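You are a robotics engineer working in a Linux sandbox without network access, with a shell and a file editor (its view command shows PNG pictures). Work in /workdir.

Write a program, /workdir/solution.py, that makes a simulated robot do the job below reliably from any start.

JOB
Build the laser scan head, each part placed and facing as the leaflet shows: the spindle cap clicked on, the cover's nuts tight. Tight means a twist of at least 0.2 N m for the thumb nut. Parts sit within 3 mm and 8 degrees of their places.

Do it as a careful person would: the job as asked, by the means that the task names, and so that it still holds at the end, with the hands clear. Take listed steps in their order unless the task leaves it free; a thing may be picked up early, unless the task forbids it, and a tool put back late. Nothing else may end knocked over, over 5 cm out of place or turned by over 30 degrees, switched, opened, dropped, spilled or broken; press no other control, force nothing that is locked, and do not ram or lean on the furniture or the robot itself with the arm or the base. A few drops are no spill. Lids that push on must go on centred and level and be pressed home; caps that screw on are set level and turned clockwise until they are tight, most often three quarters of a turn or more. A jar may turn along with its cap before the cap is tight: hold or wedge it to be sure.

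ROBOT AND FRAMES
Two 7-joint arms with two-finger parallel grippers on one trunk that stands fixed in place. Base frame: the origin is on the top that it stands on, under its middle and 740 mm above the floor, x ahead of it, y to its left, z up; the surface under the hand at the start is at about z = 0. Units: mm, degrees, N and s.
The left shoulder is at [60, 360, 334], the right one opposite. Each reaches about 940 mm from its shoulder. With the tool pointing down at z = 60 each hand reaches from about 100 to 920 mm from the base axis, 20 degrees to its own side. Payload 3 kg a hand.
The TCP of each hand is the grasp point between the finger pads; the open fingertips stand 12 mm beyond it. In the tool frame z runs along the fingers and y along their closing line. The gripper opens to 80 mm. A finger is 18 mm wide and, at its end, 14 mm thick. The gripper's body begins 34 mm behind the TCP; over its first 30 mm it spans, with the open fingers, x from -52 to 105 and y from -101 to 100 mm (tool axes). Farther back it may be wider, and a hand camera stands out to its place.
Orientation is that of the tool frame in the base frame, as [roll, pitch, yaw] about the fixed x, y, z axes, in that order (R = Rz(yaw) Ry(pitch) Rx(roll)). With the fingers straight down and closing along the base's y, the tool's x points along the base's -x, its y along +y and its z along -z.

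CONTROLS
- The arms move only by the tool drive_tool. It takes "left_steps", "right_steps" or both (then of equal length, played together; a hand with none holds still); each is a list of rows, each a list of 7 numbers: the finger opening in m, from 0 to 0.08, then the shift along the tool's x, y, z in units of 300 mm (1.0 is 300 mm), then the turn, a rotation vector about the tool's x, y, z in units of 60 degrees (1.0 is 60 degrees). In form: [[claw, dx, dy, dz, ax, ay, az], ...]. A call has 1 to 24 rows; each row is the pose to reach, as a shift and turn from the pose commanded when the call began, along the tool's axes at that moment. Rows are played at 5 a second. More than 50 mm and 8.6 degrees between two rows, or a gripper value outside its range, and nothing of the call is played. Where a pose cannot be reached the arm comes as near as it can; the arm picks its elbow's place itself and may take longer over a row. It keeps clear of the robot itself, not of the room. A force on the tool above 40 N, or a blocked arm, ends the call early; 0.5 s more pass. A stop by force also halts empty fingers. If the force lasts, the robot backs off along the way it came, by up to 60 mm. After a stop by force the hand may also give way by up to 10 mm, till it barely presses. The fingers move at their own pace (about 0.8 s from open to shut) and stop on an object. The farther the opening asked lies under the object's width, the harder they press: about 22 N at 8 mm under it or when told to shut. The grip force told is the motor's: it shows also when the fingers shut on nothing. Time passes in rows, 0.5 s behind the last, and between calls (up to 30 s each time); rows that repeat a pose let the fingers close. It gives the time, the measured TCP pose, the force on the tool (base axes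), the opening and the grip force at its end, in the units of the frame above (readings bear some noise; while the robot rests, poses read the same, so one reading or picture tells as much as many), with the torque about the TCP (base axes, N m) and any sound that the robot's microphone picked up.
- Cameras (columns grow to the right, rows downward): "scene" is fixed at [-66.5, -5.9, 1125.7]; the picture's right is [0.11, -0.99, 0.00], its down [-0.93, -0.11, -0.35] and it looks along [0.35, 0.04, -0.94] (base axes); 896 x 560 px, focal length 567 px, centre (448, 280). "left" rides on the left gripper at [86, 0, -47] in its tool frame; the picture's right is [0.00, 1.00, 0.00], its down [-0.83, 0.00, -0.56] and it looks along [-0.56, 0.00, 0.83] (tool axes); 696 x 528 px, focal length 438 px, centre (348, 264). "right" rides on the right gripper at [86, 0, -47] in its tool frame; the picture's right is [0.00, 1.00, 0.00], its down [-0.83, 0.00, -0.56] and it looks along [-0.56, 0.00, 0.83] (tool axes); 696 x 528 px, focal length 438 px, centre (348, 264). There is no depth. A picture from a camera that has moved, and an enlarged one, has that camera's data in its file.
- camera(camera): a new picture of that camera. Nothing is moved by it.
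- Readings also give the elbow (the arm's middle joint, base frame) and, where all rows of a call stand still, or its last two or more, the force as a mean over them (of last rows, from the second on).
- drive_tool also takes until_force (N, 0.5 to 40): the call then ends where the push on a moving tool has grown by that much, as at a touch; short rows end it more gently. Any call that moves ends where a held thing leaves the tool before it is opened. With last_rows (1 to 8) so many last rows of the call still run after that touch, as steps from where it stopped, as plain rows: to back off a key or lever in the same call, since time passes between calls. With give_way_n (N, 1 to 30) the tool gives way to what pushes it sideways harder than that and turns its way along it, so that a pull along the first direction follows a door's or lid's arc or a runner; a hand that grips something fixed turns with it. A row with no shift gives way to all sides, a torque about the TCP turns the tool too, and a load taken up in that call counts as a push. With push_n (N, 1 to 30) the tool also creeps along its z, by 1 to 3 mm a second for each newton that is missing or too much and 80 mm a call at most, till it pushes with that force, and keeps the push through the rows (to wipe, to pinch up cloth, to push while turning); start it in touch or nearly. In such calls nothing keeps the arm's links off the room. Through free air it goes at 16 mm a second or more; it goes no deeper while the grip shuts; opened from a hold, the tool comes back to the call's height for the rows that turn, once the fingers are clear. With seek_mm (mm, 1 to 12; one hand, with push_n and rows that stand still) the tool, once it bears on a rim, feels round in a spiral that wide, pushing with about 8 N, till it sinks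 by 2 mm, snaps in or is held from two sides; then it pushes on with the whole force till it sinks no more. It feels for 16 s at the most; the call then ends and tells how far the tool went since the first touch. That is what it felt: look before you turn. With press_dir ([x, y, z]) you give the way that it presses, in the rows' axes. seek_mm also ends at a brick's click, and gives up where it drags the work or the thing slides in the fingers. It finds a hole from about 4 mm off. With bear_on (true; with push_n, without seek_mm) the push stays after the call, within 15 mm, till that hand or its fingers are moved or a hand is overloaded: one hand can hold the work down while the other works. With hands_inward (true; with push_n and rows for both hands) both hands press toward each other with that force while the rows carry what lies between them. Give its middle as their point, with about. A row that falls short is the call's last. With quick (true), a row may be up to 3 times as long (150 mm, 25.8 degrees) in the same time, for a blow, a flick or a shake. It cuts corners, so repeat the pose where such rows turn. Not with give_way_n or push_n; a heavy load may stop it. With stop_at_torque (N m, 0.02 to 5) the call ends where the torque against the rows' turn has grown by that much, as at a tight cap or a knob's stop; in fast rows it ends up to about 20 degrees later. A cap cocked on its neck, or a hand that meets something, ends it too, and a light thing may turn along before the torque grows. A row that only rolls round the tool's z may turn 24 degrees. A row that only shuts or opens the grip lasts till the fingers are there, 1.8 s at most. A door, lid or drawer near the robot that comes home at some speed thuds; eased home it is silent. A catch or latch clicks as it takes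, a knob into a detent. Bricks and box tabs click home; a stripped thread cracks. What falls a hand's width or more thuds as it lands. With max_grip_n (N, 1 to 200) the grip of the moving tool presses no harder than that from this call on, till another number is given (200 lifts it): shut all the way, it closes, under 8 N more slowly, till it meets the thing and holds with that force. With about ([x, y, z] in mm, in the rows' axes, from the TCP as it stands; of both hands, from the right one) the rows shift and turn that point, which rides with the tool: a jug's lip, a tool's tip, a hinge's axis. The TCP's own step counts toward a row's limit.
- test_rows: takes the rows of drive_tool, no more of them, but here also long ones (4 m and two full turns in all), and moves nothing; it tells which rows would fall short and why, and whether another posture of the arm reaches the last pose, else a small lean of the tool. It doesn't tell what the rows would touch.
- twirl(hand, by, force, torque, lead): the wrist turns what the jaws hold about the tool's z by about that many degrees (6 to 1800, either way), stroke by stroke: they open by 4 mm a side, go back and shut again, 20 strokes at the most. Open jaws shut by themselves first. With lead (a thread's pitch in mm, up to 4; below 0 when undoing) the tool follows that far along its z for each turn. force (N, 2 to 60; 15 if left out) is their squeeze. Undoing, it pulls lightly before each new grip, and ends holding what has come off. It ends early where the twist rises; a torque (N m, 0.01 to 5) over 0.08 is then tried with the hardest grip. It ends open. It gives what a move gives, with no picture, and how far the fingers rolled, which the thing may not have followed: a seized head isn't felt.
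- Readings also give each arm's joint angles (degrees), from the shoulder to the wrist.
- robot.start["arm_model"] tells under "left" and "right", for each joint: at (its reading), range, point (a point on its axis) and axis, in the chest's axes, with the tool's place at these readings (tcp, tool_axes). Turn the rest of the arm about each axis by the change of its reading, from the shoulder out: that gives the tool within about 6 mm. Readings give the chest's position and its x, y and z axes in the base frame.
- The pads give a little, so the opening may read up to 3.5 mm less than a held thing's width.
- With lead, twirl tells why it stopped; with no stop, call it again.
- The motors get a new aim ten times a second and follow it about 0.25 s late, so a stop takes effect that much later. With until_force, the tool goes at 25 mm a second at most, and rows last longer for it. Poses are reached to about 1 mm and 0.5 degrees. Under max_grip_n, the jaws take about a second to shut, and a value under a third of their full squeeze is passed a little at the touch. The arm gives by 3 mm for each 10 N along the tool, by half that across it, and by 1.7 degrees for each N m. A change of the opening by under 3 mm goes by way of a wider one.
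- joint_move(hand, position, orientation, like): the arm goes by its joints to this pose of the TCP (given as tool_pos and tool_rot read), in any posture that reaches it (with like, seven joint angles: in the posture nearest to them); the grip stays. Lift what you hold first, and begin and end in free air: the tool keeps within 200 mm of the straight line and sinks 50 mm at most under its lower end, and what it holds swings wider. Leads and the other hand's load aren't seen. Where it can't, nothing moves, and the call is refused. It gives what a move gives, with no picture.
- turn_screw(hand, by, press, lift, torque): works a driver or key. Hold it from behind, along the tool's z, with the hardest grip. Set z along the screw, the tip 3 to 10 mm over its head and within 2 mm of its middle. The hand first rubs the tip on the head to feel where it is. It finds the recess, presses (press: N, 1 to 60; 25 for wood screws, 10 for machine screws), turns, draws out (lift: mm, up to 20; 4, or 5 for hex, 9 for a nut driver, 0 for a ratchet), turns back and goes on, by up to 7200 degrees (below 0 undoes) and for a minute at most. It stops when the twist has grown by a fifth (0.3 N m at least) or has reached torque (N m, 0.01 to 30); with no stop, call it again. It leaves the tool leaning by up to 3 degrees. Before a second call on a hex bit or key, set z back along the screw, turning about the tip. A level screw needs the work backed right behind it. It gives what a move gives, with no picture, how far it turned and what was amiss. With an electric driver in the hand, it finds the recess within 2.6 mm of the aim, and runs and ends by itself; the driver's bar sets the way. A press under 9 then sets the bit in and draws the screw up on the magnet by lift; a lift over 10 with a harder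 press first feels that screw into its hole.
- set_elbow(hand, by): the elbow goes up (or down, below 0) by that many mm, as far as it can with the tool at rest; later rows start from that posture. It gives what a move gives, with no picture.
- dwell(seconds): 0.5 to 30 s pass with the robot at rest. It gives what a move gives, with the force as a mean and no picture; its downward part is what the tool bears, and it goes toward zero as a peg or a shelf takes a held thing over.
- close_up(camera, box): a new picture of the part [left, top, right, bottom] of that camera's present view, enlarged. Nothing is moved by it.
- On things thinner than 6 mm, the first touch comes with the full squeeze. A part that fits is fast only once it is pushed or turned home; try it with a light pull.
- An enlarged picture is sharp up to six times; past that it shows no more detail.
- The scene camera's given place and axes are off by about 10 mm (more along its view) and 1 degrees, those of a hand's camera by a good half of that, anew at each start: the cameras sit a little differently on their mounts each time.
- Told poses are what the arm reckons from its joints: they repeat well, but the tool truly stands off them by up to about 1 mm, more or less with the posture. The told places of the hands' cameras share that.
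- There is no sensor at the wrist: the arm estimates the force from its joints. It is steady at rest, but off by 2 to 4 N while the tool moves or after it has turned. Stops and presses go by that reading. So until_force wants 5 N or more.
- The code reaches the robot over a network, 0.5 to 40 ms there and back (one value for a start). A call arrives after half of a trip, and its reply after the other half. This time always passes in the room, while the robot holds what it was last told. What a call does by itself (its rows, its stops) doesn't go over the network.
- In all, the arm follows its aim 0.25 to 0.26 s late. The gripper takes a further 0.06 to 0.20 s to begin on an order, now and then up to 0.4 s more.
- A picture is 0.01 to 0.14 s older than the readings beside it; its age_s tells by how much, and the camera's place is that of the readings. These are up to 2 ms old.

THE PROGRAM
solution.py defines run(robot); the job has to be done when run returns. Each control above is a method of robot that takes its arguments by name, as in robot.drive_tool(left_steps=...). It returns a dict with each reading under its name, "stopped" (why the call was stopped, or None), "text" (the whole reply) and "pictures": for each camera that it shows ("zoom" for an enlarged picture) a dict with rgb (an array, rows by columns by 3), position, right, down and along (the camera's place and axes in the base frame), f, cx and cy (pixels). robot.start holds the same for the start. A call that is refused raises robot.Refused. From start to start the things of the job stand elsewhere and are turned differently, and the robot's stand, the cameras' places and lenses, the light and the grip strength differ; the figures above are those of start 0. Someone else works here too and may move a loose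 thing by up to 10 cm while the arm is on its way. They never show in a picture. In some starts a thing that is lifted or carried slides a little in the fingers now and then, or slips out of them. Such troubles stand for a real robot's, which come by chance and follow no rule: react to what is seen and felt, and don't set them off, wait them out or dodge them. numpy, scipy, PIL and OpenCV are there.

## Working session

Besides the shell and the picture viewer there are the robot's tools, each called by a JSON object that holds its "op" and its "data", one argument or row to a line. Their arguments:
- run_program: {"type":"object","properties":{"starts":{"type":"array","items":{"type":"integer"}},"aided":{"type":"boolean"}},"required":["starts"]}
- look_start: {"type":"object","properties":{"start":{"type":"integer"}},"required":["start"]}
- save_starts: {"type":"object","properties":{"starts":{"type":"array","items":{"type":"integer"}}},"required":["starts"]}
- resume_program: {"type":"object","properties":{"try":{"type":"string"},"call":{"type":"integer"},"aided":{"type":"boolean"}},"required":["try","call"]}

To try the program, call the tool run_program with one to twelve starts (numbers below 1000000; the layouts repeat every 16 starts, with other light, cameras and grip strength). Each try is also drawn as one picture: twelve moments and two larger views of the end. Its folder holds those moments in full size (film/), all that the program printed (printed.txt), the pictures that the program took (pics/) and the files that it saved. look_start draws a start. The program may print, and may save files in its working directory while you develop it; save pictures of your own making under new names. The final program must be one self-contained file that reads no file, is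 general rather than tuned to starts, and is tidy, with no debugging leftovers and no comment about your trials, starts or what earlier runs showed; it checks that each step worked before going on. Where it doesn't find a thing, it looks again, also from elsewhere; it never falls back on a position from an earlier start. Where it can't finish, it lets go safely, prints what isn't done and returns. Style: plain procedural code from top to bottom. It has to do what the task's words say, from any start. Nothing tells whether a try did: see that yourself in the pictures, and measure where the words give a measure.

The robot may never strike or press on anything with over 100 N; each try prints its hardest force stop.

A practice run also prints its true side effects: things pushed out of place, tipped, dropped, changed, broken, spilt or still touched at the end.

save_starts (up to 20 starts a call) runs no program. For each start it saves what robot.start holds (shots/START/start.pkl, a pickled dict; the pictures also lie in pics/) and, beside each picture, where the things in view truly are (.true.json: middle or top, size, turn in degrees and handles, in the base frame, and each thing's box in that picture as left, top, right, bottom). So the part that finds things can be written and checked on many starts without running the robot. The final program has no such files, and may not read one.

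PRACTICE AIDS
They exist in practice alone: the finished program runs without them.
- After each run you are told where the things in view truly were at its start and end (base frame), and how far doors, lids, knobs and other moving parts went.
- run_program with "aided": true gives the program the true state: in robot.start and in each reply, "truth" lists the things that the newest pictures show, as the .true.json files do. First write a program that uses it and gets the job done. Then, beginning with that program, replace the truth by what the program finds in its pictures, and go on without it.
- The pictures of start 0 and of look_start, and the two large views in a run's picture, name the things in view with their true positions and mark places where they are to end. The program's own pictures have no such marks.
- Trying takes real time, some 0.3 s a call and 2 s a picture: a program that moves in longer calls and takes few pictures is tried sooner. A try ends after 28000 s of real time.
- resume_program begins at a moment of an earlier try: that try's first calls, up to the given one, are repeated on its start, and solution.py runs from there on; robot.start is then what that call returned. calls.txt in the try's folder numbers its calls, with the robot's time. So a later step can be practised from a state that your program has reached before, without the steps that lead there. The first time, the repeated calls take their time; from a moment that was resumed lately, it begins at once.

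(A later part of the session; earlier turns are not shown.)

```bash
cd /workdir && cat src/70_handling.py src/90_run.py
```

```text
# ---------------------------------------------------------------- picking parts up

def find_again(cell, view, name, expected):
    """Looks for a part round the pose where it was last seen. Returns its pose or None."""
    kind = kind_of(name)
    model, upright = MODELS[kind], tilt_of(expected) < 4
    yaws = np.arange(0, 360 / SYMMETRY[kind], 200 / model["radius"]) if upright else (-7, 0, 7)
    middle = (*expected[:2, 3], 15 + max(0, apply(expected, HULLS[kind])[:, 2].min() - 2))
    (score, found), = search([view], [(model, [turn(z=yaw) @ shift(*-expected[:2, 3]) @ expected for yaw in yaws])], middle, 20, 1.2)
    placed, quality = fit(model, [view], expected, (2.5, 2.5, 0.7, 0.05, 0.05, 4), CLOSING_IN, screens(cell, name), pose(expected[:3, 3]))
    if score > 0:
        moved, better = fit(model, [view], found, (4, 4, 0.7, 0.05, 0.05, 8), CLOSING_IN, screens(cell, name), pose(found[:3, 3]))
        if better > quality + 0.08:
            note("MOVED", round(quality, 2), round(better, 2), gap(placed, moved))  # DEV
            placed, quality = moved, better
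    note("find again", name, round(max(score, -9999)), round(quality, 2), against(cell, name, placed))  # DEV
    if upright and kind in ("spindle cap", "thumb nut"):
        placed = pose(placed[:3, 3], expected[:3, :3])
    return nearest_like(kind, placed, expected) if quality > 0.5 else None


def come_down(cell, plan):
    """Brings the open fingers to their place at a part, which is looked for anew on the way. Tells whether they are there."""
    name, hand, grip, things = plan["name"], plan["hand"], plan["grip"], cell["things"]
    planned = things[name] @ grip
    hovering = shift(*plan["back"]) @ planned
    park(cell, other(hand))
    set_fingers(cell, hand, plan["opening"])
    if not (travel(cell, hand, plan["posture"], hovering) and can_glide(cell, hand, planned)):
        note("REFUSED pick", cell["readings"]["stopped"])  # DEV
        cell["refused"].append((hand, planned))
        return False
    for share in (0.55, 0):
        things[name] = find_again(cell, take_view(cell, hand), name, things[name])
        if things[name] is None or max(gap(things[name] @ grip, planned)) > 8:
            break
        if glide(cell, hand, shift(*share * plan["back"]) @ things[name] @ grip, 15, until_force=12)["stopped"]:
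            note("STOPPED at grip", np.array(gap(tool_pose(cell, hand), things[name] @ grip)))  # DEV
            cell["refused"].append((hand, planned))
            break
    else:
        return True
    if things[name] is None:
        del things[name]
        cell["refused"].append((hand, planned))
    glide(cell, hand, hovering)
    return False


def holds(cell, hand):
    """Tells whether the fingers still have their part; if not, it counts as lost."""
    if cell["held"][hand] and abs(grip_width(cell, hand) - cell["widths"][hand]) > 3.5:
        note("LOST", cell["held"][hand][0], grip_width(cell, hand), cell["readings"]["stopped"], cell["readings"].get("heard"))  # DEV
        checkpoint(cell)  # DEV
        cell["held"][hand] = None
    return cell["held"][hand] is not None


def pick(cell, plan):
    """Takes a part off the bench as planned. Tells whether the hand has it."""
    name, hand = plan["name"], plan["hand"]
    if not come_down(cell, plan):
        return False
    set_fingers(cell, hand, 0)
    tool = tool_pose(cell, hand)
    hold = inverse(tool) @ cell["things"].pop(name)
    off = hold @ plan["grip"]
    cell["held"][hand] = (name, nudge((0, -off[1, 3], 0, *-turn_vector(off) * (1, 0, 1))) @ hold)
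    cell["widths"][hand] = plan["width"] - 0.7
    note("shut", grip_width(cell, hand), "of", plan["width"], cell["readings"][hand + "_gripper_force"])  # DEV
    snagged = glide(cell, hand, shift(*8 * unit(plan["way"][0])) @ tool, 2.5, until_force=12)["stopped"]
    if snagged or not holds(cell, hand):
        note("SNAGGED", snagged, cell["readings"][hand + "_wrist_force"])  # DEV
        glide(cell, hand, tool, until_force=12)
        set_fingers(cell, hand, plan["opening"])
        cell["held"][hand] = None
    for target in shifted(tool, plan["way"]):
        glide(cell, hand, target)
    note("lifted", grip_width(cell, hand), cell["readings"][hand + "_wrist_force"], cell["readings"]["stopped"])  # DEV
    return holds(cell, hand)


def push(cell, plan):
    """Pushes the cover along the bench as planned."""
    if come_down(cell, plan):
        hand = plan["hand"]
        glide(cell, hand, shift(*plan["way"][0]) @ tool_pose(cell, hand), 5, until_force=15)
        glide(cell, hand, shift(*-4 * unit(plan["way"][0])) @ tool_pose(cell, hand))
        glide(cell, hand, shift(*UP) @ tool_pose(cell, hand))
        cell["things"][plan["name"]] = plan["goal"]


# ---------------------------------------------------------------- watching a held part

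def measure_chassis(cell, view, spread):
    """The chassis' pose in a close view, or None."""
    known = cell["things"]["chassis"]
    placed, quality = fit(MODELS["chassis"], [view], level(known, known[2, 3]), spread, CLOSING_IN, screens(cell, "chassis"))
    note("chassis", round(quality, 2), (inverse(known) @ placed)[:3, 3], turn_vector(inverse(known) @ placed))  # DEV
    return placed if quality > 0.5 else None


def measure_hold(cell, hand, views):
    """Measures how the part sits in the fingers, also if it has slid. Tells whether it was found there."""
    name, hold = cell["held"][hand]
    model, tool, hiding = MODELS[kind_of(name)], tool_pose(cell, hand), screens(cell, name)
    firm = (1.5, 0.7, 1, 0.4, 0.7, 0.6) if name == "clear cover" else (0.4, 0.7, 0.4, 0.4, 0.4, 0.8)
    placed, quality = fit(model, views, tool @ hold, firm, CLOSING_IN[2 * (name != "clear cover"):], hiding, tool)
    if quality < 0.85:
        slid, better = max((fit(model, views, tool @ nudge((x, 0, z, 0, angle, 0)) @ hold, (2, 0.5, 2, 0.4, 4, 0.8), CLOSING_IN, hiding, tool)
                            for x in (-4, 0, 4) for z in (0, 5) for angle in (-8, 0, 8)), key=lambda r: r[1])
        if better > quality + 0.15:
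            note("SLID", round(quality, 2), round(better, 2))  # DEV
            placed, quality = slid, better
    change = inverse(tool) @ placed @ inverse(hold)  # DEV
    note("hold", round(quality, 2), change[:3, 3], turn_vector(change), against(cell, name, placed))  # DEV
    cell["held"][hand] = (name, inverse(tool) @ placed)
    return quality > 0.3


def bring_watcher(cell, hand, points):
    """Takes a free hand to where its camera sees these points past the other arm."""
    scene, options = surroundings(cell, ["chassis", *cell["built"]]), []
    for side in range(0, 360, 20):
        for lean in (-15, 5):
            tool = looking_at(points.mean(0), side, 340, lean)
            rays = np.linspace(points, apply(tool, LENS), 30).reshape(1, -1, 3)
            sight = min(body_distance(cell, hand, PARKED, rays, np.full(rays.shape[1], -1))[0], scene.query(rays)[0].min())
            if sight > 5:
                cost, posture = free_posture(cell, hand, tool)
                options += [(cost + 3 * abs(tool[:3, 0] @ unit(points[1] - points[0])), posture, tool)] if np.isfinite(cost) else []
    return any(travel(cell, hand, posture, tool) for _, posture, tool in sorted(options, key=lambda option: option[0])[:5])


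def take_bearings(cell, hand, watched):
    """Views by the hand, and if watched also by the other one, in which the chassis has been found and measured."""
    views = []
    view = take_view(cell, hand)
    placed = measure_chassis(cell, view, (2, 2, 0.7, 0.1, 0.1, 0.7))
    if placed is not None:
        set_chassis(cell, placed)
        views.append(view)
    if watched:
        view = take_sharp_view(cell, other(hand))
        placed = measure_chassis(cell, view, (2, 2, 2, 0.3, 0.3, 0.5))
        if placed is not None:
            view["camera"] = cell["things"]["chassis"] @ inverse(placed) @ view["camera"]
            views.append(view)
    return views


# ---------------------------------------------------------------- setting parts down

# The height at which a part first meets what guides it, where that is not a pocket's rim.
ENTRIES = {"polygon mirror": SPINDLE_TOP, "spindle cap": SPINDLE_TOP, "clear cover": STUD_TOP, "thumb nut": STUD_TOP}


def carry(cell, hand, goals):
    """Carries the held part to above the easiest of these poses. Returns that pose or None."""
    name, hold = cell["held"][hand]
    park(cell, other(hand))
    scene, opening = surroundings(cell), grip_width(cell, hand) + LOOSEN_BY
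    stances = [(*stance(cell, hand, scene, way_down(name, goal @ inverse(hold)), opening), goal) for goal in goals]
    for cost, posture, goal in sorted(stances, key=lambda r: r[0])[:3]:
        if np.isfinite(cost):
            arrived = travel(cell, hand, posture, shift(*UP) @ goal @ inverse(hold))
            if not holds(cell, hand):
                return None
            if arrived and can_glide(cell, hand, goal @ inverse(hold)):
                return goal
            note("REFUSED carry", cell["readings"]["stopped"])  # DEV
            cell["refused"].append((hand, goal @ inverse(hold)))
    return None


def let_go(cell, hand, placed):
    name, _ = cell["held"][hand]
    set_fingers(cell, hand, max(cell["opening"][hand], cell["widths"][hand] + LOOSEN_BY + 1))
    cell["held"][hand], cell["things"][name] = None, placed


def set_down(cell, hand, goals):
    """Sets the held part on the bench. Tells whether it did."""
    hold = cell["held"][hand][1]
    goal = carry(cell, hand, goals)
    if goal is None:
        return False
    measure_hold(cell, hand, [take_view(cell, hand)])
    tool = goal @ inverse(cell["held"][hand][1])
    if hand_clearance(cell, surroundings(cell), tool, grip_width(cell, hand) + LOOSEN_BY) < 2:
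        tool = goal @ inverse(hold)
    glide(cell, hand, shift(z=20) @ tool, until_force=15)
    reply = glide(cell, hand, shift(z=-1) @ tool, 3, until_force=8)
    note("stood", reply["stopped"] is not None, tool_pose(cell, hand)[:3, 3] - tool[:3, 3], reply[hand + "_wrist_force"])  # DEV
    if not holds(cell, hand):
        return False
    let_go(cell, hand, goal)
    glide(cell, hand, shift(*UP) @ tool_pose(cell, hand))
    return True


def put_back(cell, hand, origin):
    """Frees the hand of a part that could not be seated: it goes back to where it came from, to a free spot, or straight down."""
    name, hold = cell["held"][hand]
    glide(cell, hand, shift(z=max(0, 170 - tool_pose(cell, hand)[2, 3])) @ tool_pose(cell, hand))
    rest = lying(kind_of(name), origin) if tilt_of(origin) > 35 else np.eye(4)
    places = [[goal @ rest for goal in spot] for spot in free_spots(cell, name, origin[:3, 3])]
    for goals in [[origin]] * rests_on_bench(kind_of(name), origin) + places:
        if holds(cell, hand):
            set_down(cell, hand, goals)
    if holds(cell, hand):
        tool = tool_pose(cell, hand)
        glide(cell, hand, shift(z=-apply(tool @ hold, HULLS[kind_of(name)])[:, 2].min()) @ tool, 5, until_force=8)
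        let_go(cell, hand, tool_pose(cell, hand) @ hold)
        glide(cell, hand, tool)


def press_home(cell, hand, tool, slack):
    """Lowers the held part into its place, to within slack mm of where the tool stands at this pose. Tells whether it got there."""
    height = np.inf
    for _ in range(4):
        reply = glide(cell, hand, shift(z=-1.5) @ tool, 2, until_force=10)
        before, height = height, tool_pose(cell, hand)[2, 3] - tool[2, 3]
        note("down", reply["stopped"] is not None, tool_pose(cell, hand)[:3, 3] - tool[:3, 3], reply[hand + "_wrist_force"], reply.get("heard"))  # DEV
        if height < slack or height > before - 0.3 or not holds(cell, hand):
            break
    if height >= slack and holds(cell, hand):
        call(cell, "drive_tool", **{hand + "_steps": [[0] * 7] * 2}, push_n=10, seek_mm=4, press_dir=(-tool[2, :3]).tolist())
        note("SEEK", cell["readings"]["stopped"], tool_pose(cell, hand)[:3, 3] - tool[:3, 3])  # DEV
    return tool_pose(cell, hand)[2, 3] - tool[2, 3] < slack and holds(cell, hand)


# ---------------------------------------------------------------- making parts fast

def click_on(cell, hand, tool):
    """Presses the cap down its spindle with the shut fingertips; tool is the pose that grips it when it is down."""
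    above = shift(z=FASTENERS["spindle cap"] + 3 - (FINGER[:, ::2] @ tool[2, :3:2]).min()) @ tool
    glide(cell, hand, shift(z=8) @ above)
    set_fingers(cell, hand, 0)
    for force in (25, 30, 30):
        if "spindle cap" in cell["loose"]:
            glide(cell, hand, above, 3, until_force=10)
            reply = call(cell, "drive_tool", **{hand + "_steps": [[0] * 7] * 4}, push_n=force, press_dir=(-tool[2, :3]).tolist())
            note("click", force, reply["stopped"], tool_pose(cell, hand)[:3, 3] - above[:3, 3], reply[hand + "_wrist_force"], reply.get("heard"))  # DEV
            glide(cell, hand, shift(z=8) @ above)


def roll_from(cell, hand, tool):
    return turn_vector(inverse(tool) @ tool_pose(cell, hand))[2]


def roll_room(cell, hand, tool):
    """How far the hand, which is near this pose, can roll from it about its axis in one stroke: degrees back and forth."""
    scene, arm, ends = surroundings(cell, ["chassis", *HOMES]), cell["arms"][hand], []
    sense = arm["axes"][6] @ arm["tool"][:3, 2]
    limits = np.sort(sense * (arm["range"][6] + (12, -12) - joints_now(cell, hand)[6])) + roll_from(cell, hand, tool)
    for step, limit in zip((-5, 5), np.clip(limits, -140, 140)):
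        angle = 0
        while (limit - angle) / step >= 1 and hand_clearance(cell, scene, tool @ turn(z=angle + step), 40) > 5:
            angle += step
        ends.append(angle)
    ends = max(ends[0], min(ends[1], 70) - 140), min(ends[1], max(ends[0], -70) + 140)
    return [next((angle for angle in np.linspace(end, 0, 6, endpoint=False) if can_glide(cell, hand, tool @ turn(z=angle))), 0) for end in ends]


def stroke(cell, hand, opening, angle, stride, **options):
    """Sets the fingers and then rolls the tool about its axis, by stride degrees a row."""
    cell["opening"][hand] = opening
    rolls = np.linspace(0, angle, min(24, int(abs(angle) / stride) + 2)).tolist()
    return call(cell, "drive_tool", **{hand + "_steps": [[opening / 1000, 0, 0, 0, 0, 0, roll / 60] for roll in rolls]}, **options)


def thread_on(cell, hand, tool):
    """Sets the held nut on its stud and gives it a first turn, so that it catches. Tells whether the hand still has it."""
    glide(cell, hand, shift(z=2) @ tool, 1.5, until_force=6)
    note("on stud", tool_pose(cell, hand)[:3, 3] - tool[:3, 3], cell["held"][hand][1][:3, 3])  # DEV
    stroke(cell, hand, 0, roll_room(cell, hand, tool_pose(cell, hand))[1], 10, about=[*cell["held"][hand][1][:2, 3].tolist(), 0])
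    return holds(cell, hand)


def tighten(cell, hand, name, yaw, free):
    """Turns a nut down its stud, in strokes to both sides of a yaw of the tool.

    The nut runs free for at least so many degrees. It is tight when its twist has ended three strokes running.
    """
    tool = downward(apply(cell["things"][name], GRIPS["thumb nut"][0][1]), yaw)
    back, forth = roll_room(cell, hand, tool)
    note("roll room", back, forth)  # DEV
    rolled, stops, hitches = 0, 0, 0
    while forth - back > 20 and rolled < 3000 and stops < 3 and hitches < 5:
        stroke(cell, hand, 38, back - roll_from(cell, hand, tool), 22)
        if max(np.divide(gap(tool_pose(cell, hand), tool @ turn(z=back)), (1, 3))) > 1:
            glide(cell, hand, tool @ turn(z=back))
        start = roll_from(cell, hand, tool)
        options = {"stride": 22} if rolled + forth - start < free else {"stride": 7, "stop_at_torque": 0.35}
        stopped = stroke(cell, hand, 0, forth - start, **options)["stopped"]
        rolled += max(roll_from(cell, hand, tool) - start, 20)
        stops = stops + 1 if "torque" in str(stopped) else 0
        hitches += start > back + 10 or bool(stopped and not stops)
        if stopped or rolled > free or rolled < 300: note("stroke", round(rolled), round(start), round(roll_from(cell, hand, tool) - start), "STOP" if stops else stopped, (inverse(tool_pose(cell, hand)) @ tool)[:3, 3], cell["readings"][hand + "_wrist_force"], grip_width(cell, hand), hitches, cell["readings"].get("heard"))  # DEV
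        if grip_width(cell, hand) < 20:
            break
        # The shut fingers centre the tool on the nut along their closing line.
        gripping = tool_pose(cell, hand)
        tool = shift(*(gripping[:2, 1] * np.clip((gripping[:3, 3] - tool[:3, 3]) @ gripping[:3, 1] / 2, -0.5, 0.5))) @ tool
    if stops == 3:
        cell["loose"].discard(name)
    else:
        cell["refused"].append((hand, tool))
    set_fingers(cell, hand, 38)


def fasten(cell, hand, name, tool, free=0):
    """Makes a part fast that stands between the open fingers, if it is one that needs this."""
    if name == "spindle cap":
        click_on(cell, hand, tool)
    elif name in FASTENERS:
        tighten(cell, hand, name, yaw_of(tool), free)


# ---------------------------------------------------------------- installing parts

def is_home(cell, name, placed, slack=0):
    """Whether a part at this pose is in its place, or up to slack mm above it."""
    home = nearest_like(kind_of(name), cell["things"]["chassis"] @ HOMES[name], placed)
    offset = placed[:3, 3] - home[:3, 3]
    angle = tilt_of(placed) if SYMMETRY[kind_of(name)] > 2 else gap(placed, home)[1]
    return np.linalg.norm(offset[:2]) < 4 and -4 < offset[2] < 2.8 + slack and angle < 5


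def withdraw(cell, hand, name, watched=False):
    """Lifts the hand from a part that it has left in its place, and checks that part by eye."""
    things = cell["things"]
    glide(cell, hand, shift(*UP) @ tool_pose(cell, hand))
    home = inverse(things["chassis"]) @ things.pop(name)
    views = take_bearings(cell, hand, watched)
    if views:
        things[name] = things["chassis"] @ home
        placed, quality = fit(MODELS[kind_of(name)], views, things[name], (1.5, 1.5, 1, 1, 1, 2), CLOSING_IN, screens(cell, name))
        note("seated", round(quality, 2), (inverse(things[name]) @ placed)[:3, 3], turn_vector(inverse(things[name]) @ placed), against(cell, name))  # DEV
        if quality < 0.4 or not is_home(cell, name, placed):
            inspect(cell, name, apply(things[name], (0, 0, 15)))


def seat(cell, hand):
    """Carries the held part to its place on the chassis, sets it in and makes it fast. If that fails, the hand keeps it."""
    name, things = cell["held"][hand][0], cell["things"]
    kind = kind_of(name)
    goal = carry(cell, hand, like_poses(kind, things["chassis"] @ HOMES[name]))
    if goal is None:
        return
    home = inverse(things["chassis"]) @ goal
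    entry = ENTRIES.get(kind, RIM_TOP) - home[2, 3]

    def tool_at(height):
        return shift(z=height) @ things["chassis"] @ home @ inverse(cell["held"][hand][1])

    def lower_to(height):
        if not (holds(cell, hand) and measure_hold(cell, hand, take_bearings(cell, hand, watched))):
            return False
        if kind == "thumb nut" and (tilt_of(cell["held"][hand][1]) < 175 or np.linalg.norm(cell["held"][hand][1][:2, 3]) > 2.5):
            return False
        return not glide(cell, hand, tool_at(height), until_force=15)["stopped"] and holds(cell, hand)

    watched = False
    if kind == "clear cover":
        glide(cell, hand, tool_at(45), until_force=15)
        watched = bring_watcher(cell, other(hand), apply(goal, [(x, 0, 25) for x in (-STUD_X, STUD_X)]))
    for _ in range(3):
        if not (lower_to(entry + 10) and lower_to(entry + 3)):
            return
        tool = tool_at(0)
        if thread_on(cell, hand, tool) if kind == "thumb nut" else press_home(cell, hand, tool, 1.6 + FASTENERS.get(name, 0)):
            let_go(cell, hand, things["chassis"] @ home)
            fasten(cell, hand, name, tool, 1650)
            return withdraw(cell, hand, name, watched)
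        glide(cell, hand, shift(z=entry + 25) @ tool_pose(cell, hand))


def move(cell, plan):
    """Picks a part up and seats it or sets it down as planned; if that fails, it is put back."""
    name, hand, things = plan["name"], plan["hand"], cell["things"]
    origin = things[name]
    if not pick(cell, plan):
        return
    if plan["deed"] == "seat":
        seat(cell, hand)
    elif set_down(cell, hand, [plan["goal"]]) and plan["deed"] == "turn":
        inspect(cell, name, (*apply(plan["goal"], WEIGHTS[kind_of(name)])[:2], 15))
    if holds(cell, hand):
        put_back(cell, hand, origin)
        things.pop(name, None)


def refasten(cell, plan):
    """Comes back to a part that is in its place but not yet fast."""
    name, hand, things = plan["name"], plan["hand"], cell["things"]
    if come_down(cell, plan):
        down = shift(z=(things["chassis"] @ HOMES[name])[2, 3] - things[name][2, 3])
        things[name] = down @ things[name]
        fasten(cell, hand, name, things[name] @ plan["grip"])
        withdraw(cell, hand, name)


def install(cell, name):
    """Gets one part into its place, whatever happens to it on the way. Tells whether it is there."""
    things = cell["things"]
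    for _ in range(14):
        if any(cell["held"].values()) or name not in things and not any(locate(cell, name) for _ in range(3)):
            return False
        if is_home(cell, name, things[name]) and name not in cell["loose"]:
            return True
        in_place = is_home(cell, name, things[name], FASTENERS.get(name, 0))
        checkpoint(cell)  # DEV
        plan = plan_seating(cell, name) if in_place else next_move(cell, name)
        note("PLAN", name, plan and (plan["name"], plan["hand"], "fasten" if in_place else plan["deed"], float(round(plan["cost"], 1)), round(float(plan["opening"]), 1), round(tilt_of(plan["grip"])), plan["posture"].round().tolist()))  # DEV
        if plan is None:
            cell["refused"].clear()
            del things[name]
        elif in_place:
            refasten(cell, plan)
        elif plan["deed"] == "push":
            push(cell, plan)
        else:
            move(cell, plan)
    return False


# ---------------------------------------------------------------- the job

def set_up(robot):
    """All that the program knows. Until the room has been seen, it is taken to be as tight as it could be."""
    start = robot.start
    cell = {"robot": robot, "readings": start, "things": {}, "built": [], "loose": set(FASTENERS), "rounds": 0,
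            "arms": {hand: read_arm(start, hand) for hand in HANDS}, "held": dict.fromkeys(HANDS), "widths": {},
            "opening": dict.fromkeys(HANDS, 80.0), "mounts": {hand: np.eye(4) for hand in HANDS},
            "offsets": {hand: camera_offset(start, hand) for hand in HANDS},
            "picture size": {hand: start["pictures"][hand]["rgb"].shape[:2] for hand in HANDS},
            "walls": [np.array([0, 1, 0, 490.0]), np.array([-1, 0, 0, 750.0])], "refused": []}
    cell["stand"] = build([(corners, GREY) for corners in stand_solids(cell)], 4.0)
    collars = build([(prism(ring(101) + arm["shoulder"][:2], (32, 150)), GREY) for arm in cell["arms"].values()], 4.0)
    cell["keep off"] = np.vstack([model[points] for model in (cell["stand"], collars) for points in ("points", "skin")])
    return cell


def raise_hands(cell):
    for hand in HANDS:
        glide(cell, hand, shift(z=400 - tool_pose(cell, hand)[2, 3]) @ tool_pose(cell, hand), 40)


def build_up(cell):
    """Installs the parts in the leaflet's order, up to the first that fails."""
    for name in [name for name in HOMES if name not in cell["built"]]:
        if not install(cell, name):
            return
        cell["built"].append(name)
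        set_chassis(cell, cell["things"]["chassis"])


def run(robot):
    cell = set_up(robot)
    raise_hands(cell)
    if get_bearings(cell):
        build_up(cell)
    for hand in HANDS:
        park(cell, hand)
    left = [name for name in HOMES if name not in cell["built"]]
    print("Not done: " + ", ".join(left) if left else "The scan head is built.")
```

```bash
cd /workdir && cat src/00_head.py src/10_shapes.py src/15_things.py
```

```text
"""Builds the laser scan head with two arms, guided by the hand cameras.

Lengths are in mm and angles in degrees. A pose is a 4x4 matrix; where nothing else is said, it is
given in the robot's base frame.
"""
import cv2
import numpy as np
from scipy import fft, ndimage
from scipy.optimize import least_squares
from scipy.spatial import ConvexHull, cKDTree
from scipy.spatial.transform import Rotation

HANDS = ("left", "right")


# ---------------------------------------------------------------- poses

def pose(position=(0, 0, 0), rotation=None):
    matrix = np.eye(4)
    matrix[:3, 3] = position
    if rotation is not None:
        matrix[:3, :3] = rotation
    return matrix


def shift(x=0.0, y=0.0, z=0.0):
    return pose((x, y, z))


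def turn(x=0.0, y=0.0, z=0.0):
    """The pose that turns about this rotation vector."""
    return pose(rotation=cv2.Rodrigues(np.radians([float(x), float(y), float(z)]))[0])


def nudge(numbers):
    """The pose of a shift (three numbers) and a turn (three more)."""
    return shift(*numbers[:3]) @ turn(*numbers[3:])


def inverse(matrix):
    return pose(-matrix[:3, :3].T @ matrix[:3, 3], matrix[:3, :3].T)


def apply(matrix, points):
    return np.asarray(points) @ matrix[:3, :3].T + matrix[:3, 3]


def turn_vector(matrix):
    return Rotation.from_matrix(matrix[:3, :3]).as_rotvec(degrees=True)


def gap(a, b):
    """How far two poses lie apart: (mm, degrees)."""
    return np.linalg.norm(a[:3, 3] - b[:3, 3]), np.linalg.norm(turn_vector(inverse(a) @ b))


def blend(a, b, share):
    between = inverse(a) @ b
    return a @ shift(*between[:3, 3] * share) @ turn(*turn_vector(between) * share)


def bearing(vector):
    return np.degrees(np.arctan2(vector[1], vector[0]))


def yaw_of(matrix):
    return bearing(matrix[:3, 0])


def tilt_of(matrix):
    return np.degrees(np.arccos(np.clip(matrix[2, 2], -1, 1)))


def facing(matrix, wanted):
    """The pose turned about the upright through the origin till it is most like the wanted one."""
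    between = wanted[:3, :3] @ matrix[:3, :3].T
    return turn(z=np.degrees(np.arctan2(between[1, 0] - between[0, 1], between[0, 0] + between[1, 1]))) @ matrix


def downward(position, yaw, lean=0.0):
    """A tool pose with the fingers down and its x toward yaw; a lean above 0 raises the camera's side."""
    return shift(*position) @ turn(z=yaw) @ turn(x=180) @ turn(y=lean)


def unit(vectors):
    vectors = np.asarray(vectors, float)
    return vectors / np.maximum(np.linalg.norm(vectors, axis=-1, keepdims=True), 1e-12)

# ---------------------------------------------------------------- shapes

BLACK, WHITE, RED, BRASS, GREY, MIRROR, SMOOTH_BLACK = range(7)
BALL_POINTS = 1.08 * unit([(a, b, c) for a in (-1, 0, 1) for b in (-1, 0, 1) for c in (-1, 0, 1) if a or b or c])


def box(x, y, z):
    return np.array([(a, b, c) for a in x for b in y for c in z], float)


def bevelled_box(x, y, z, bevel):
    return np.vstack([box(*(np.add(span, (cut, -cut)) for span, cut in zip((x, y, z), cuts))) for cuts in bevel * (1 - np.eye(3))])


def ring(radius, count=24, start=0.0):
    angles = np.radians(start + np.arange(count) * 360 / count)
    return radius * np.c_[np.cos(angles), np.sin(angles)]


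def prism(outline, levels, axis=2):
    """Corners of an outline that is drawn out along an axis; the outline lies in the two other axes."""
    return np.vstack([np.insert(np.array(outline, float), axis, level, 1) for level in levels])


def build(solids, spacing=2.0):
    """A model of a thing from convex solids (corners, colour): planes, points on edges, points on faces."""
    planes, starts, edges, skin = [], [], [], []
    for corners, colour in solids:
        hull = ConvexHull(corners)
        starts.append(sum(map(len, planes)))
        planes.append(np.unique(hull.equations.round(5) + 0.0, axis=0))
        for face, (simplex, neighbours) in enumerate(zip(hull.simplices, hull.neighbors)):
            normal = hull.equations[face, :3]
            a, b, c = corners[simplex]
            count = np.linalg.norm(np.cross(b - a, c - a)) / 2 / (1.6 * spacing) ** 2
            for k in range(int(count + (face * 0.618) % 1)):
                u, v = (0.5 + (k + face) * 0.7549) % 1, (0.5 + (k + face) * 0.5698) % 1
                u, v = (1 - u, 1 - v) if u + v > 1 else (u, v)
                skin.append((*(a + u * (b - a) + v * (c - a)), *normal, colour))
            for k, other in enumerate(neighbours):
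                beside = hull.equations[other, :3]
                a, b = corners[np.delete(simplex, k)]
                length = np.linalg.norm(b - a)
                if other > face and normal @ beside < 0.9999 and length > 0.6:
                    count = max(1, round(length / spacing))
                    for share in (np.arange(count) + 0.5) / count:
                        edges.append((*(a + share * (b - a)), *(b - a) / length, *normal, *beside, length / count, colour))
    edges, skin = np.array(edges), np.array(skin)
    corners = np.vstack([c for c, _ in solids])
    return {"planes": np.vstack(planes), "starts": np.array(starts), "corners": corners, "solids": [c for c, _ in solids],
            "points": edges[:, :3], "tangents": edges[:, 3:6], "faces": edges[:, 6:12].reshape(-1, 2, 3),
            "lengths": edges[:, 12], "colours": edges[:, 13].astype(int),
            "skin": skin[:, :3], "skin normals": skin[:, 3:6], "skin colours": skin[:, 6].astype(int),
            "patch": (1.6 * spacing) ** 2, "middle": (corners.min(0) + corners.max(0)) / 2, "radius": np.linalg.norm(np.ptp(corners, axis=0)) / 2}


def distances(model, points):
    """About how far points, given in the model's frame, lie outside it."""
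    return np.maximum.reduceat(points @ model["planes"][:, :3].T + model["planes"][:, 3], model["starts"], 1).min(1)


def hidden(model, points, eye):
    """Which points the model hides from the eye; all in the model's frame."""
    rays = (eye - points).astype(np.float32)
    planes = model["planes"].astype(np.float32)
    outside = points.astype(np.float32) @ planes[:, :3].T + planes[:, 3] + 0.02
    rate = rays @ planes[:, :3].T
    with np.errstate(divide="ignore", invalid="ignore"):
        reach = -outside / rate
    enter = np.maximum.reduceat(np.where(rate < 0, reach, 0), model["starts"], 1)
    leave = np.minimum.reduceat(np.where(rate >= 0, reach, 1), model["starts"], 1)
    return (np.minimum(leave, 1) > np.maximum(enter, 0)).any(1)


def behind_balls(balls, points, eye):
    """Which points are hidden from the eye by balls (x, y, z, radius)."""
    rays = points - eye
    shares = np.clip((balls[:, :3] - eye) @ rays.T / (rays ** 2).sum(1), 0, 1)
    return (np.linalg.norm(eye + shares[..., None] * rays - balls[:, None, :3], axis=2) < balls[:, 3:]).any(0)


def shown_edges(model, eye):
    """Indices of the edge points that the eye sees: sharp edges, and blunt ones where they are the outline."""
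    facing = np.einsum("nk,nfk->nf", unit(eye - model["points"]), model["faces"]) > 0.0
    sharp = ((model["faces"][:, 0] * model["faces"][:, 1]).sum(1) < 0.8) & (model["colours"] != SMOOTH_BLACK)
    shown = np.flatnonzero((facing.sum(1) == 1) | (sharp & facing.all(1)))
    return shown[~hidden(model, model["points"][shown], eye)]

# ---------------------------------------------------------------- the things of the job

PLATE_TOP, RIM_TOP, HUB_TOP, SPINDLE_TOP, POST_TOP, STUD_TOP = 14, 22, 32, 57, 62, 72
POLYGON_HEIGHT, COVER_THICKNESS, STUD_X = 14, 4, 128
SPINDLE = (80, -36)

# Middle of each pocket on the chassis and half the footprint of its part. Parts face along the chassis' x.
POCKETS = {"laser module": (-88, 50, 20, 13), "corner mirror": (90, 50, 13, 13), "collimator lens": (-32, 50, 7, 16),
           "slit plate": (6, 50, 7, 16), "beam shaper": (44, 50, 7, 16), "scan lens": (12, -36, 8, 28),
           "sloped mirror": (-42, -36, 11, 25), "beam sensor": (-94, -50, 9, 11)}


def block(half_x, half_y, height):
    return box((-half_x, half_x), (-half_y, half_y), (1, height))


def pocket_walls(x, y, half_x, half_y):
    section = [(0.4, PLATE_TOP), (0.4, RIM_TOP - 1.3), (1.6, RIM_TOP), (4.4, RIM_TOP), (4.4, PLATE_TOP)]
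    signs = [(1, 1), (-1, 1), (-1, -1), (1, -1)]
    return [(np.array([(x + a * (half_x + out), y + b * (half_y + out), z) for a, b in pair for out, z in section]), GREY)
            for pair in zip(signs, signs[1:] + signs[:1])]


def chassis_solids():
    solids = [(box((-139.7, 139.7), (-84.7, 84.7), (2.8, PLATE_TOP)), WHITE)]
    for pocket in POCKETS.values():
        solids += pocket_walls(*pocket)
    for x in (-STUD_X, STUD_X):
        solids += [(prism(ring(5.5, 6, 30) + (x, y), (PLATE_TOP, POST_TOP)), BRASS) for y in (-73, 0, 73)]
        solids.append((np.vstack([prism(ring(2.9, 12) + (x, 0), (POST_TOP, STUD_TOP - 1.5)),
                                  prism(ring(2, 12) + (x, 0), (STUD_TOP,))]), WHITE))
    return solids + [(prism(ring(17.9) + SPINDLE, (PLATE_TOP, 27.8)), BLACK),
                     (prism(ring(11) + SPINDLE, (27.8, HUB_TOP)), BLACK),
                     (np.vstack([prism(ring(4, 12) + SPINDLE, (HUB_TOP, 51)), prism(ring(1.5, 12) + SPINDLE, (SPINDLE_TOP,))]), WHITE)]


def part_solids():
    arch = [(-16, 1), (16, 1)] + [(16 * np.cos(a), 25 + 16 * np.sin(a)) for a in np.linspace(0, np.pi, 13)]
    lens = [(side * (8 - 5 * y * y), 28 * y) for side in (-1, 1) for y in np.linspace(-1, 1, 11)]
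    slope = [(x + out, 25 - x + out) for x in (-9.2, 9.2) for out in (0, 0.6)]
    return {
        "laser module": [(block(20, 13, 37), BLACK), (prism(ring(8) + (0, 25), (20, 29.6), 0), BRASS),
                         (prism([(-10, 15.7), (10, 15.7), (0, 33.7)], (-13.1, -13), 1), WHITE)]
        + [(box((x - 0.9, x + 0.9), (-13, 13), (37, 41)), BLACK) for x in -17 + 6.6 * np.arange(6)],
        "corner mirror": [(block(13, 13, 12), WHITE), (prism([(13, 13), (-13, 13), (13, -13)], (12, 40)), BLACK),
                          (apply(turn(z=45), box((-0.8, 0), (-15, 15), (13, 37))), MIRROR)],
        "collimator lens": [(prism(arch, (-7, 7), 0), BLACK), (prism(ring(11.1) + (0, 25), (-7.1, 7.1), 0), WHITE)],
        "slit plate": [(block(7, 16, 42), WHITE), (box((-7.1, 7.1), (-8.1, 8.1), (23.3, 26.6)), BLACK)],
        "beam shaper": [(block(7, 16, 36), RED), (box((-7.3, 7.3), (-11, 11), (20.1, 30.2)), WHITE)],
        "polygon mirror": [(prism(ring(27, 6, 30), (0, POLYGON_HEIGHT)), MIRROR),
                           (prism(ring(4.35, 16), (-0.1, POLYGON_HEIGHT + 0.1)), BLACK)],
        "spindle cap": [(prism(ring(10), (0, 14)), RED), (prism(ring(4.3, 16), (-0.1, 0)), BLACK)],
        "scan lens": [(block(8, 28, 14), RED), (prism(lens, (14, 35)), WHITE)],
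        "sloped mirror": [(prism([(-11, 1), (11, 1), (11, 14), (-11, 36)], (-25, 25), 1), BLACK),
                          (prism(slope, (-23, 23), 1), MIRROR)],
        "beam sensor": [(block(9, 11, 32), WHITE), (prism(ring(6) + (0, 24), (9, 14.6), 0), BLACK)],
        "clear cover": [(bevelled_box((-40, 40), (-8, 8), (COVER_THICKNESS, 24), 2.7), SMOOTH_BLACK)]
        + [(prism(ring(radius, 16) + (x, 0), (COVER_THICKNESS - 0.1, COVER_THICKNESS + lift)), colour)
           for x in (-STUD_X, STUD_X) for radius, lift, colour in ((7.3, 0, BLACK), (3.8, 0.1, MIRROR))],
        "thumb nut": [(prism(ring(13.3), (6, 18)), BLACK), (prism(ring(9.5), (0, 6)), BRASS),
                      (prism(ring(3.3, 16), (-0.1, 18.1)), BLACK)]}


MODELS = {kind: build(solids) for kind, solids in part_solids().items()}
MODELS["chassis"] = build(chassis_solids(), 3.0)
MODELS["leaflet"] = build([(prism([(-96, 2), (-92, 0), (42, 263), (38, 265)], (-210, 210), 0), WHITE)], 8.0)


# Points all over each thing, to keep clear of. The cover's plate hardly shows in pictures, so its model lacks it.
BODIES = {kind: np.vstack([model["points"], model["skin"]]) for kind, model in MODELS.items()}
BODIES["clear cover"] = np.vstack([BODIES["clear cover"], box(np.linspace(-140, 140, 41), np.linspace(-85, 85, 25), (0, COVER_THICKNESS))])
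HULLS = {kind: body[ConvexHull(body).vertices] for kind, body in BODIES.items()}

# Where each part belongs on the chassis, in the leaflet's order.
HOMES = {kind: shift(*POCKETS[kind][:2], PLATE_TOP) for kind in ("laser module", "corner mirror", "collimator lens", "slit plate", "beam shaper")}
HOMES |= {"polygon mirror": shift(*SPINDLE, HUB_TOP), "spindle cap": shift(*SPINDLE, HUB_TOP + POLYGON_HEIGHT)}
HOMES |= {kind: shift(*POCKETS[kind][:2], PLATE_TOP) for kind in ("beam sensor", "sloped mirror", "scan lens")}
HOMES |= {"clear cover": shift(z=POST_TOP), "thumb nut 1": shift(STUD_X, 0, POST_TOP + COVER_THICKNESS),
          "thumb nut 2": shift(-STUD_X, 0, POST_TOP + COVER_THICKNESS)}

# The parts that must be made fast, and how far above its place each sits until then.
FASTENERS = {"spindle cap": 2, "thumb nut 1": 6, "thumb nut 2": 6}

# How each part can be gripped: what speaks against it, the place of the TCP, the direction of the tool's x, and the width.
GRIPS = {"laser module": [(0, (1, 0, 30), 0, 26), (3, (4.8, 0, 30), 90, 49.6)],
         "corner mirror": [(0, (7.5, 0, 30), 0, 26), (0, (0, 7.5, 30), 90, 26), (1, (6.2, 6.2, 30), 135, 19.2)],
         "collimator lens": [(0, (0, 0, 28), 0, 32), (1, (0, 0, 29), 90, 14)],
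         "slit plate": [(0, (0, 0, 30), 0, 32), (1, (0, 0, 30), 90, 14)],
         "beam shaper": [(0, (0, 0, 29), 0, 32), (1, (0, 0, 29), 90, 14)],
         "polygon mirror": [(0, (0, 0, 14.5), 90, 46.8)], "spindle cap": [(0, (0, 0, 15), 0, 20)],
         "beam sensor": [(0, (0, 0, 29), 0, 22), (3, (2.8, 0, 29), 90, 23.6)],
         "sloped mirror": [(0, (-3, 0, 28), 0, 50), (4, (0, 0, 14.5), 90, 22), (6, (0, 14, 14.5), 90, 22), (6, (0, -14, 14.5), 90, 22)],
         "scan lens": [(0, (0, 0, 29), 0, 56), (3, (0, 0, 17), 90, 16)],
         "clear cover": [(0, (0, 0, 19), 0, 16), (3, (24, 0, 19), 0, 16), (3, (-24, 0, 19), 0, 16)], "thumb nut": [(0, (0, 0, 17), 0, 25.5)]}

# Into how many like views a thing falls when it is turned about its upright axis.
SYMMETRY = {"laser module": 1, "corner mirror": 1, "collimator lens": 2, "slit plate": 2, "beam shaper": 2, "polygon mirror": 6,
            "spindle cap": 16, "beam sensor": 1, "sloped mirror": 1, "scan lens": 2, "clear cover": 2, "thumb nut": 20, "chassis": 1}
SMALL_PARTS = [kind for kind in SYMMETRY if kind not in ("clear cover", "chassis")]


def kind_of(name):
    return name.rstrip(" 12")


def standing(kind, step):
    return [turn(z=yaw) for yaw in np.arange(0, 360 / SYMMETRY[kind], step)]


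def like_poses(kind, placed):
    """The poses in which a thing looks as it does in this one."""
    return [placed @ turn(z=360 * k / SYMMETRY[kind]) for k in range(SYMMETRY[kind])]


def nearest_like(kind, placed, wanted):
    return min(like_poses(kind, placed), key=lambda like: gap(like, wanted)[1])


def lying(kind, turned):
    """The pose of a part that is turned so, with its middle above the origin and its lowest point on the bench."""
    return shift(*-apply(turned, MODELS[kind]["middle"])[:2], -apply(turned, HULLS[kind])[:, 2].min()) @ turned


def pointing_up(kind, up):
    """The same for a part of which this direction points up."""
    return lying(kind, turn(x=np.degrees(np.arccos(up[2]))) @ turn(z=90 - bearing(up)))


def centre_of_mass(model):
    grid = box(*np.linspace(model["corners"].min(0), model["corners"].max(0), 20).T)
    return grid[distances(model, grid) < 0.01].mean(0)


def weight_height(kind, ups):
    """How high a part's weight lies above the bench when these directions of its own point up."""
    return ((WEIGHTS[kind] - HULLS[kind]) @ unit(ups).T).max(0)


def rests(kind):
    """The poses in which a part can come to rest, the upright one first."""
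    found = [np.eye(4)]
    for up in sorted(-ConvexHull(HULLS[kind]).equations[:, :3], key=lambda up: weight_height(kind, [up])[0]):
        steady = weight_height(kind, up + 0.22 * BALL_POINTS).min() > weight_height(kind, [up])[0] - 0.01
        known = any(like[2, :3] @ up > 0.96 for rest in found for like in like_poses(kind, rest))
        if steady and not known and kind != "clear cover" and (kind != "polygon mirror" or up[2] > -0.9):
            found.append(pointing_up(kind, up))
    return found


def leanings(kind):
    """Poses of a part that fill the gaps between its rests."""
    found = []
    for up in unit(box(*[(-2, -1, 0, 1, 2)] * 3)):
        if up.any() and all(like[2, :3] @ up < 0.92 for known in RESTS[kind] + found for like in like_poses(kind, known)):
            found += [pointing_up(kind, up)] * (kind != "clear cover" or bool(up[2] > 0.85))
    return found


def settles_in(kind, up):
    """The rest into which a part falls for sure when it is let go with this direction upward, and by what angle."""
    rest = max((like for rest in RESTS[kind] for like in like_poses(kind, rest)), key=lambda like: like[2, :3] @ up)
    angle = np.arccos(min(rest[2, :3] @ up, 1))
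    sweep = np.linspace(0, 1.3 * angle + 0.17, 8)[:, None]
    heights = weight_height(kind, np.cos(sweep) * rest[2, :3] + np.sin(sweep) * unit(up - np.cos(angle) * rest[2, :3]))
    return (rest if angle < 0.04 or np.diff(heights).min() > 0 else None), np.degrees(angle)


WEIGHTS = {kind: centre_of_mass(MODELS[kind]) for kind in GRIPS}
RESTS = {kind: rests(kind) for kind in GRIPS}
LEANING = {kind: leanings(kind) for kind in GRIPS}
```

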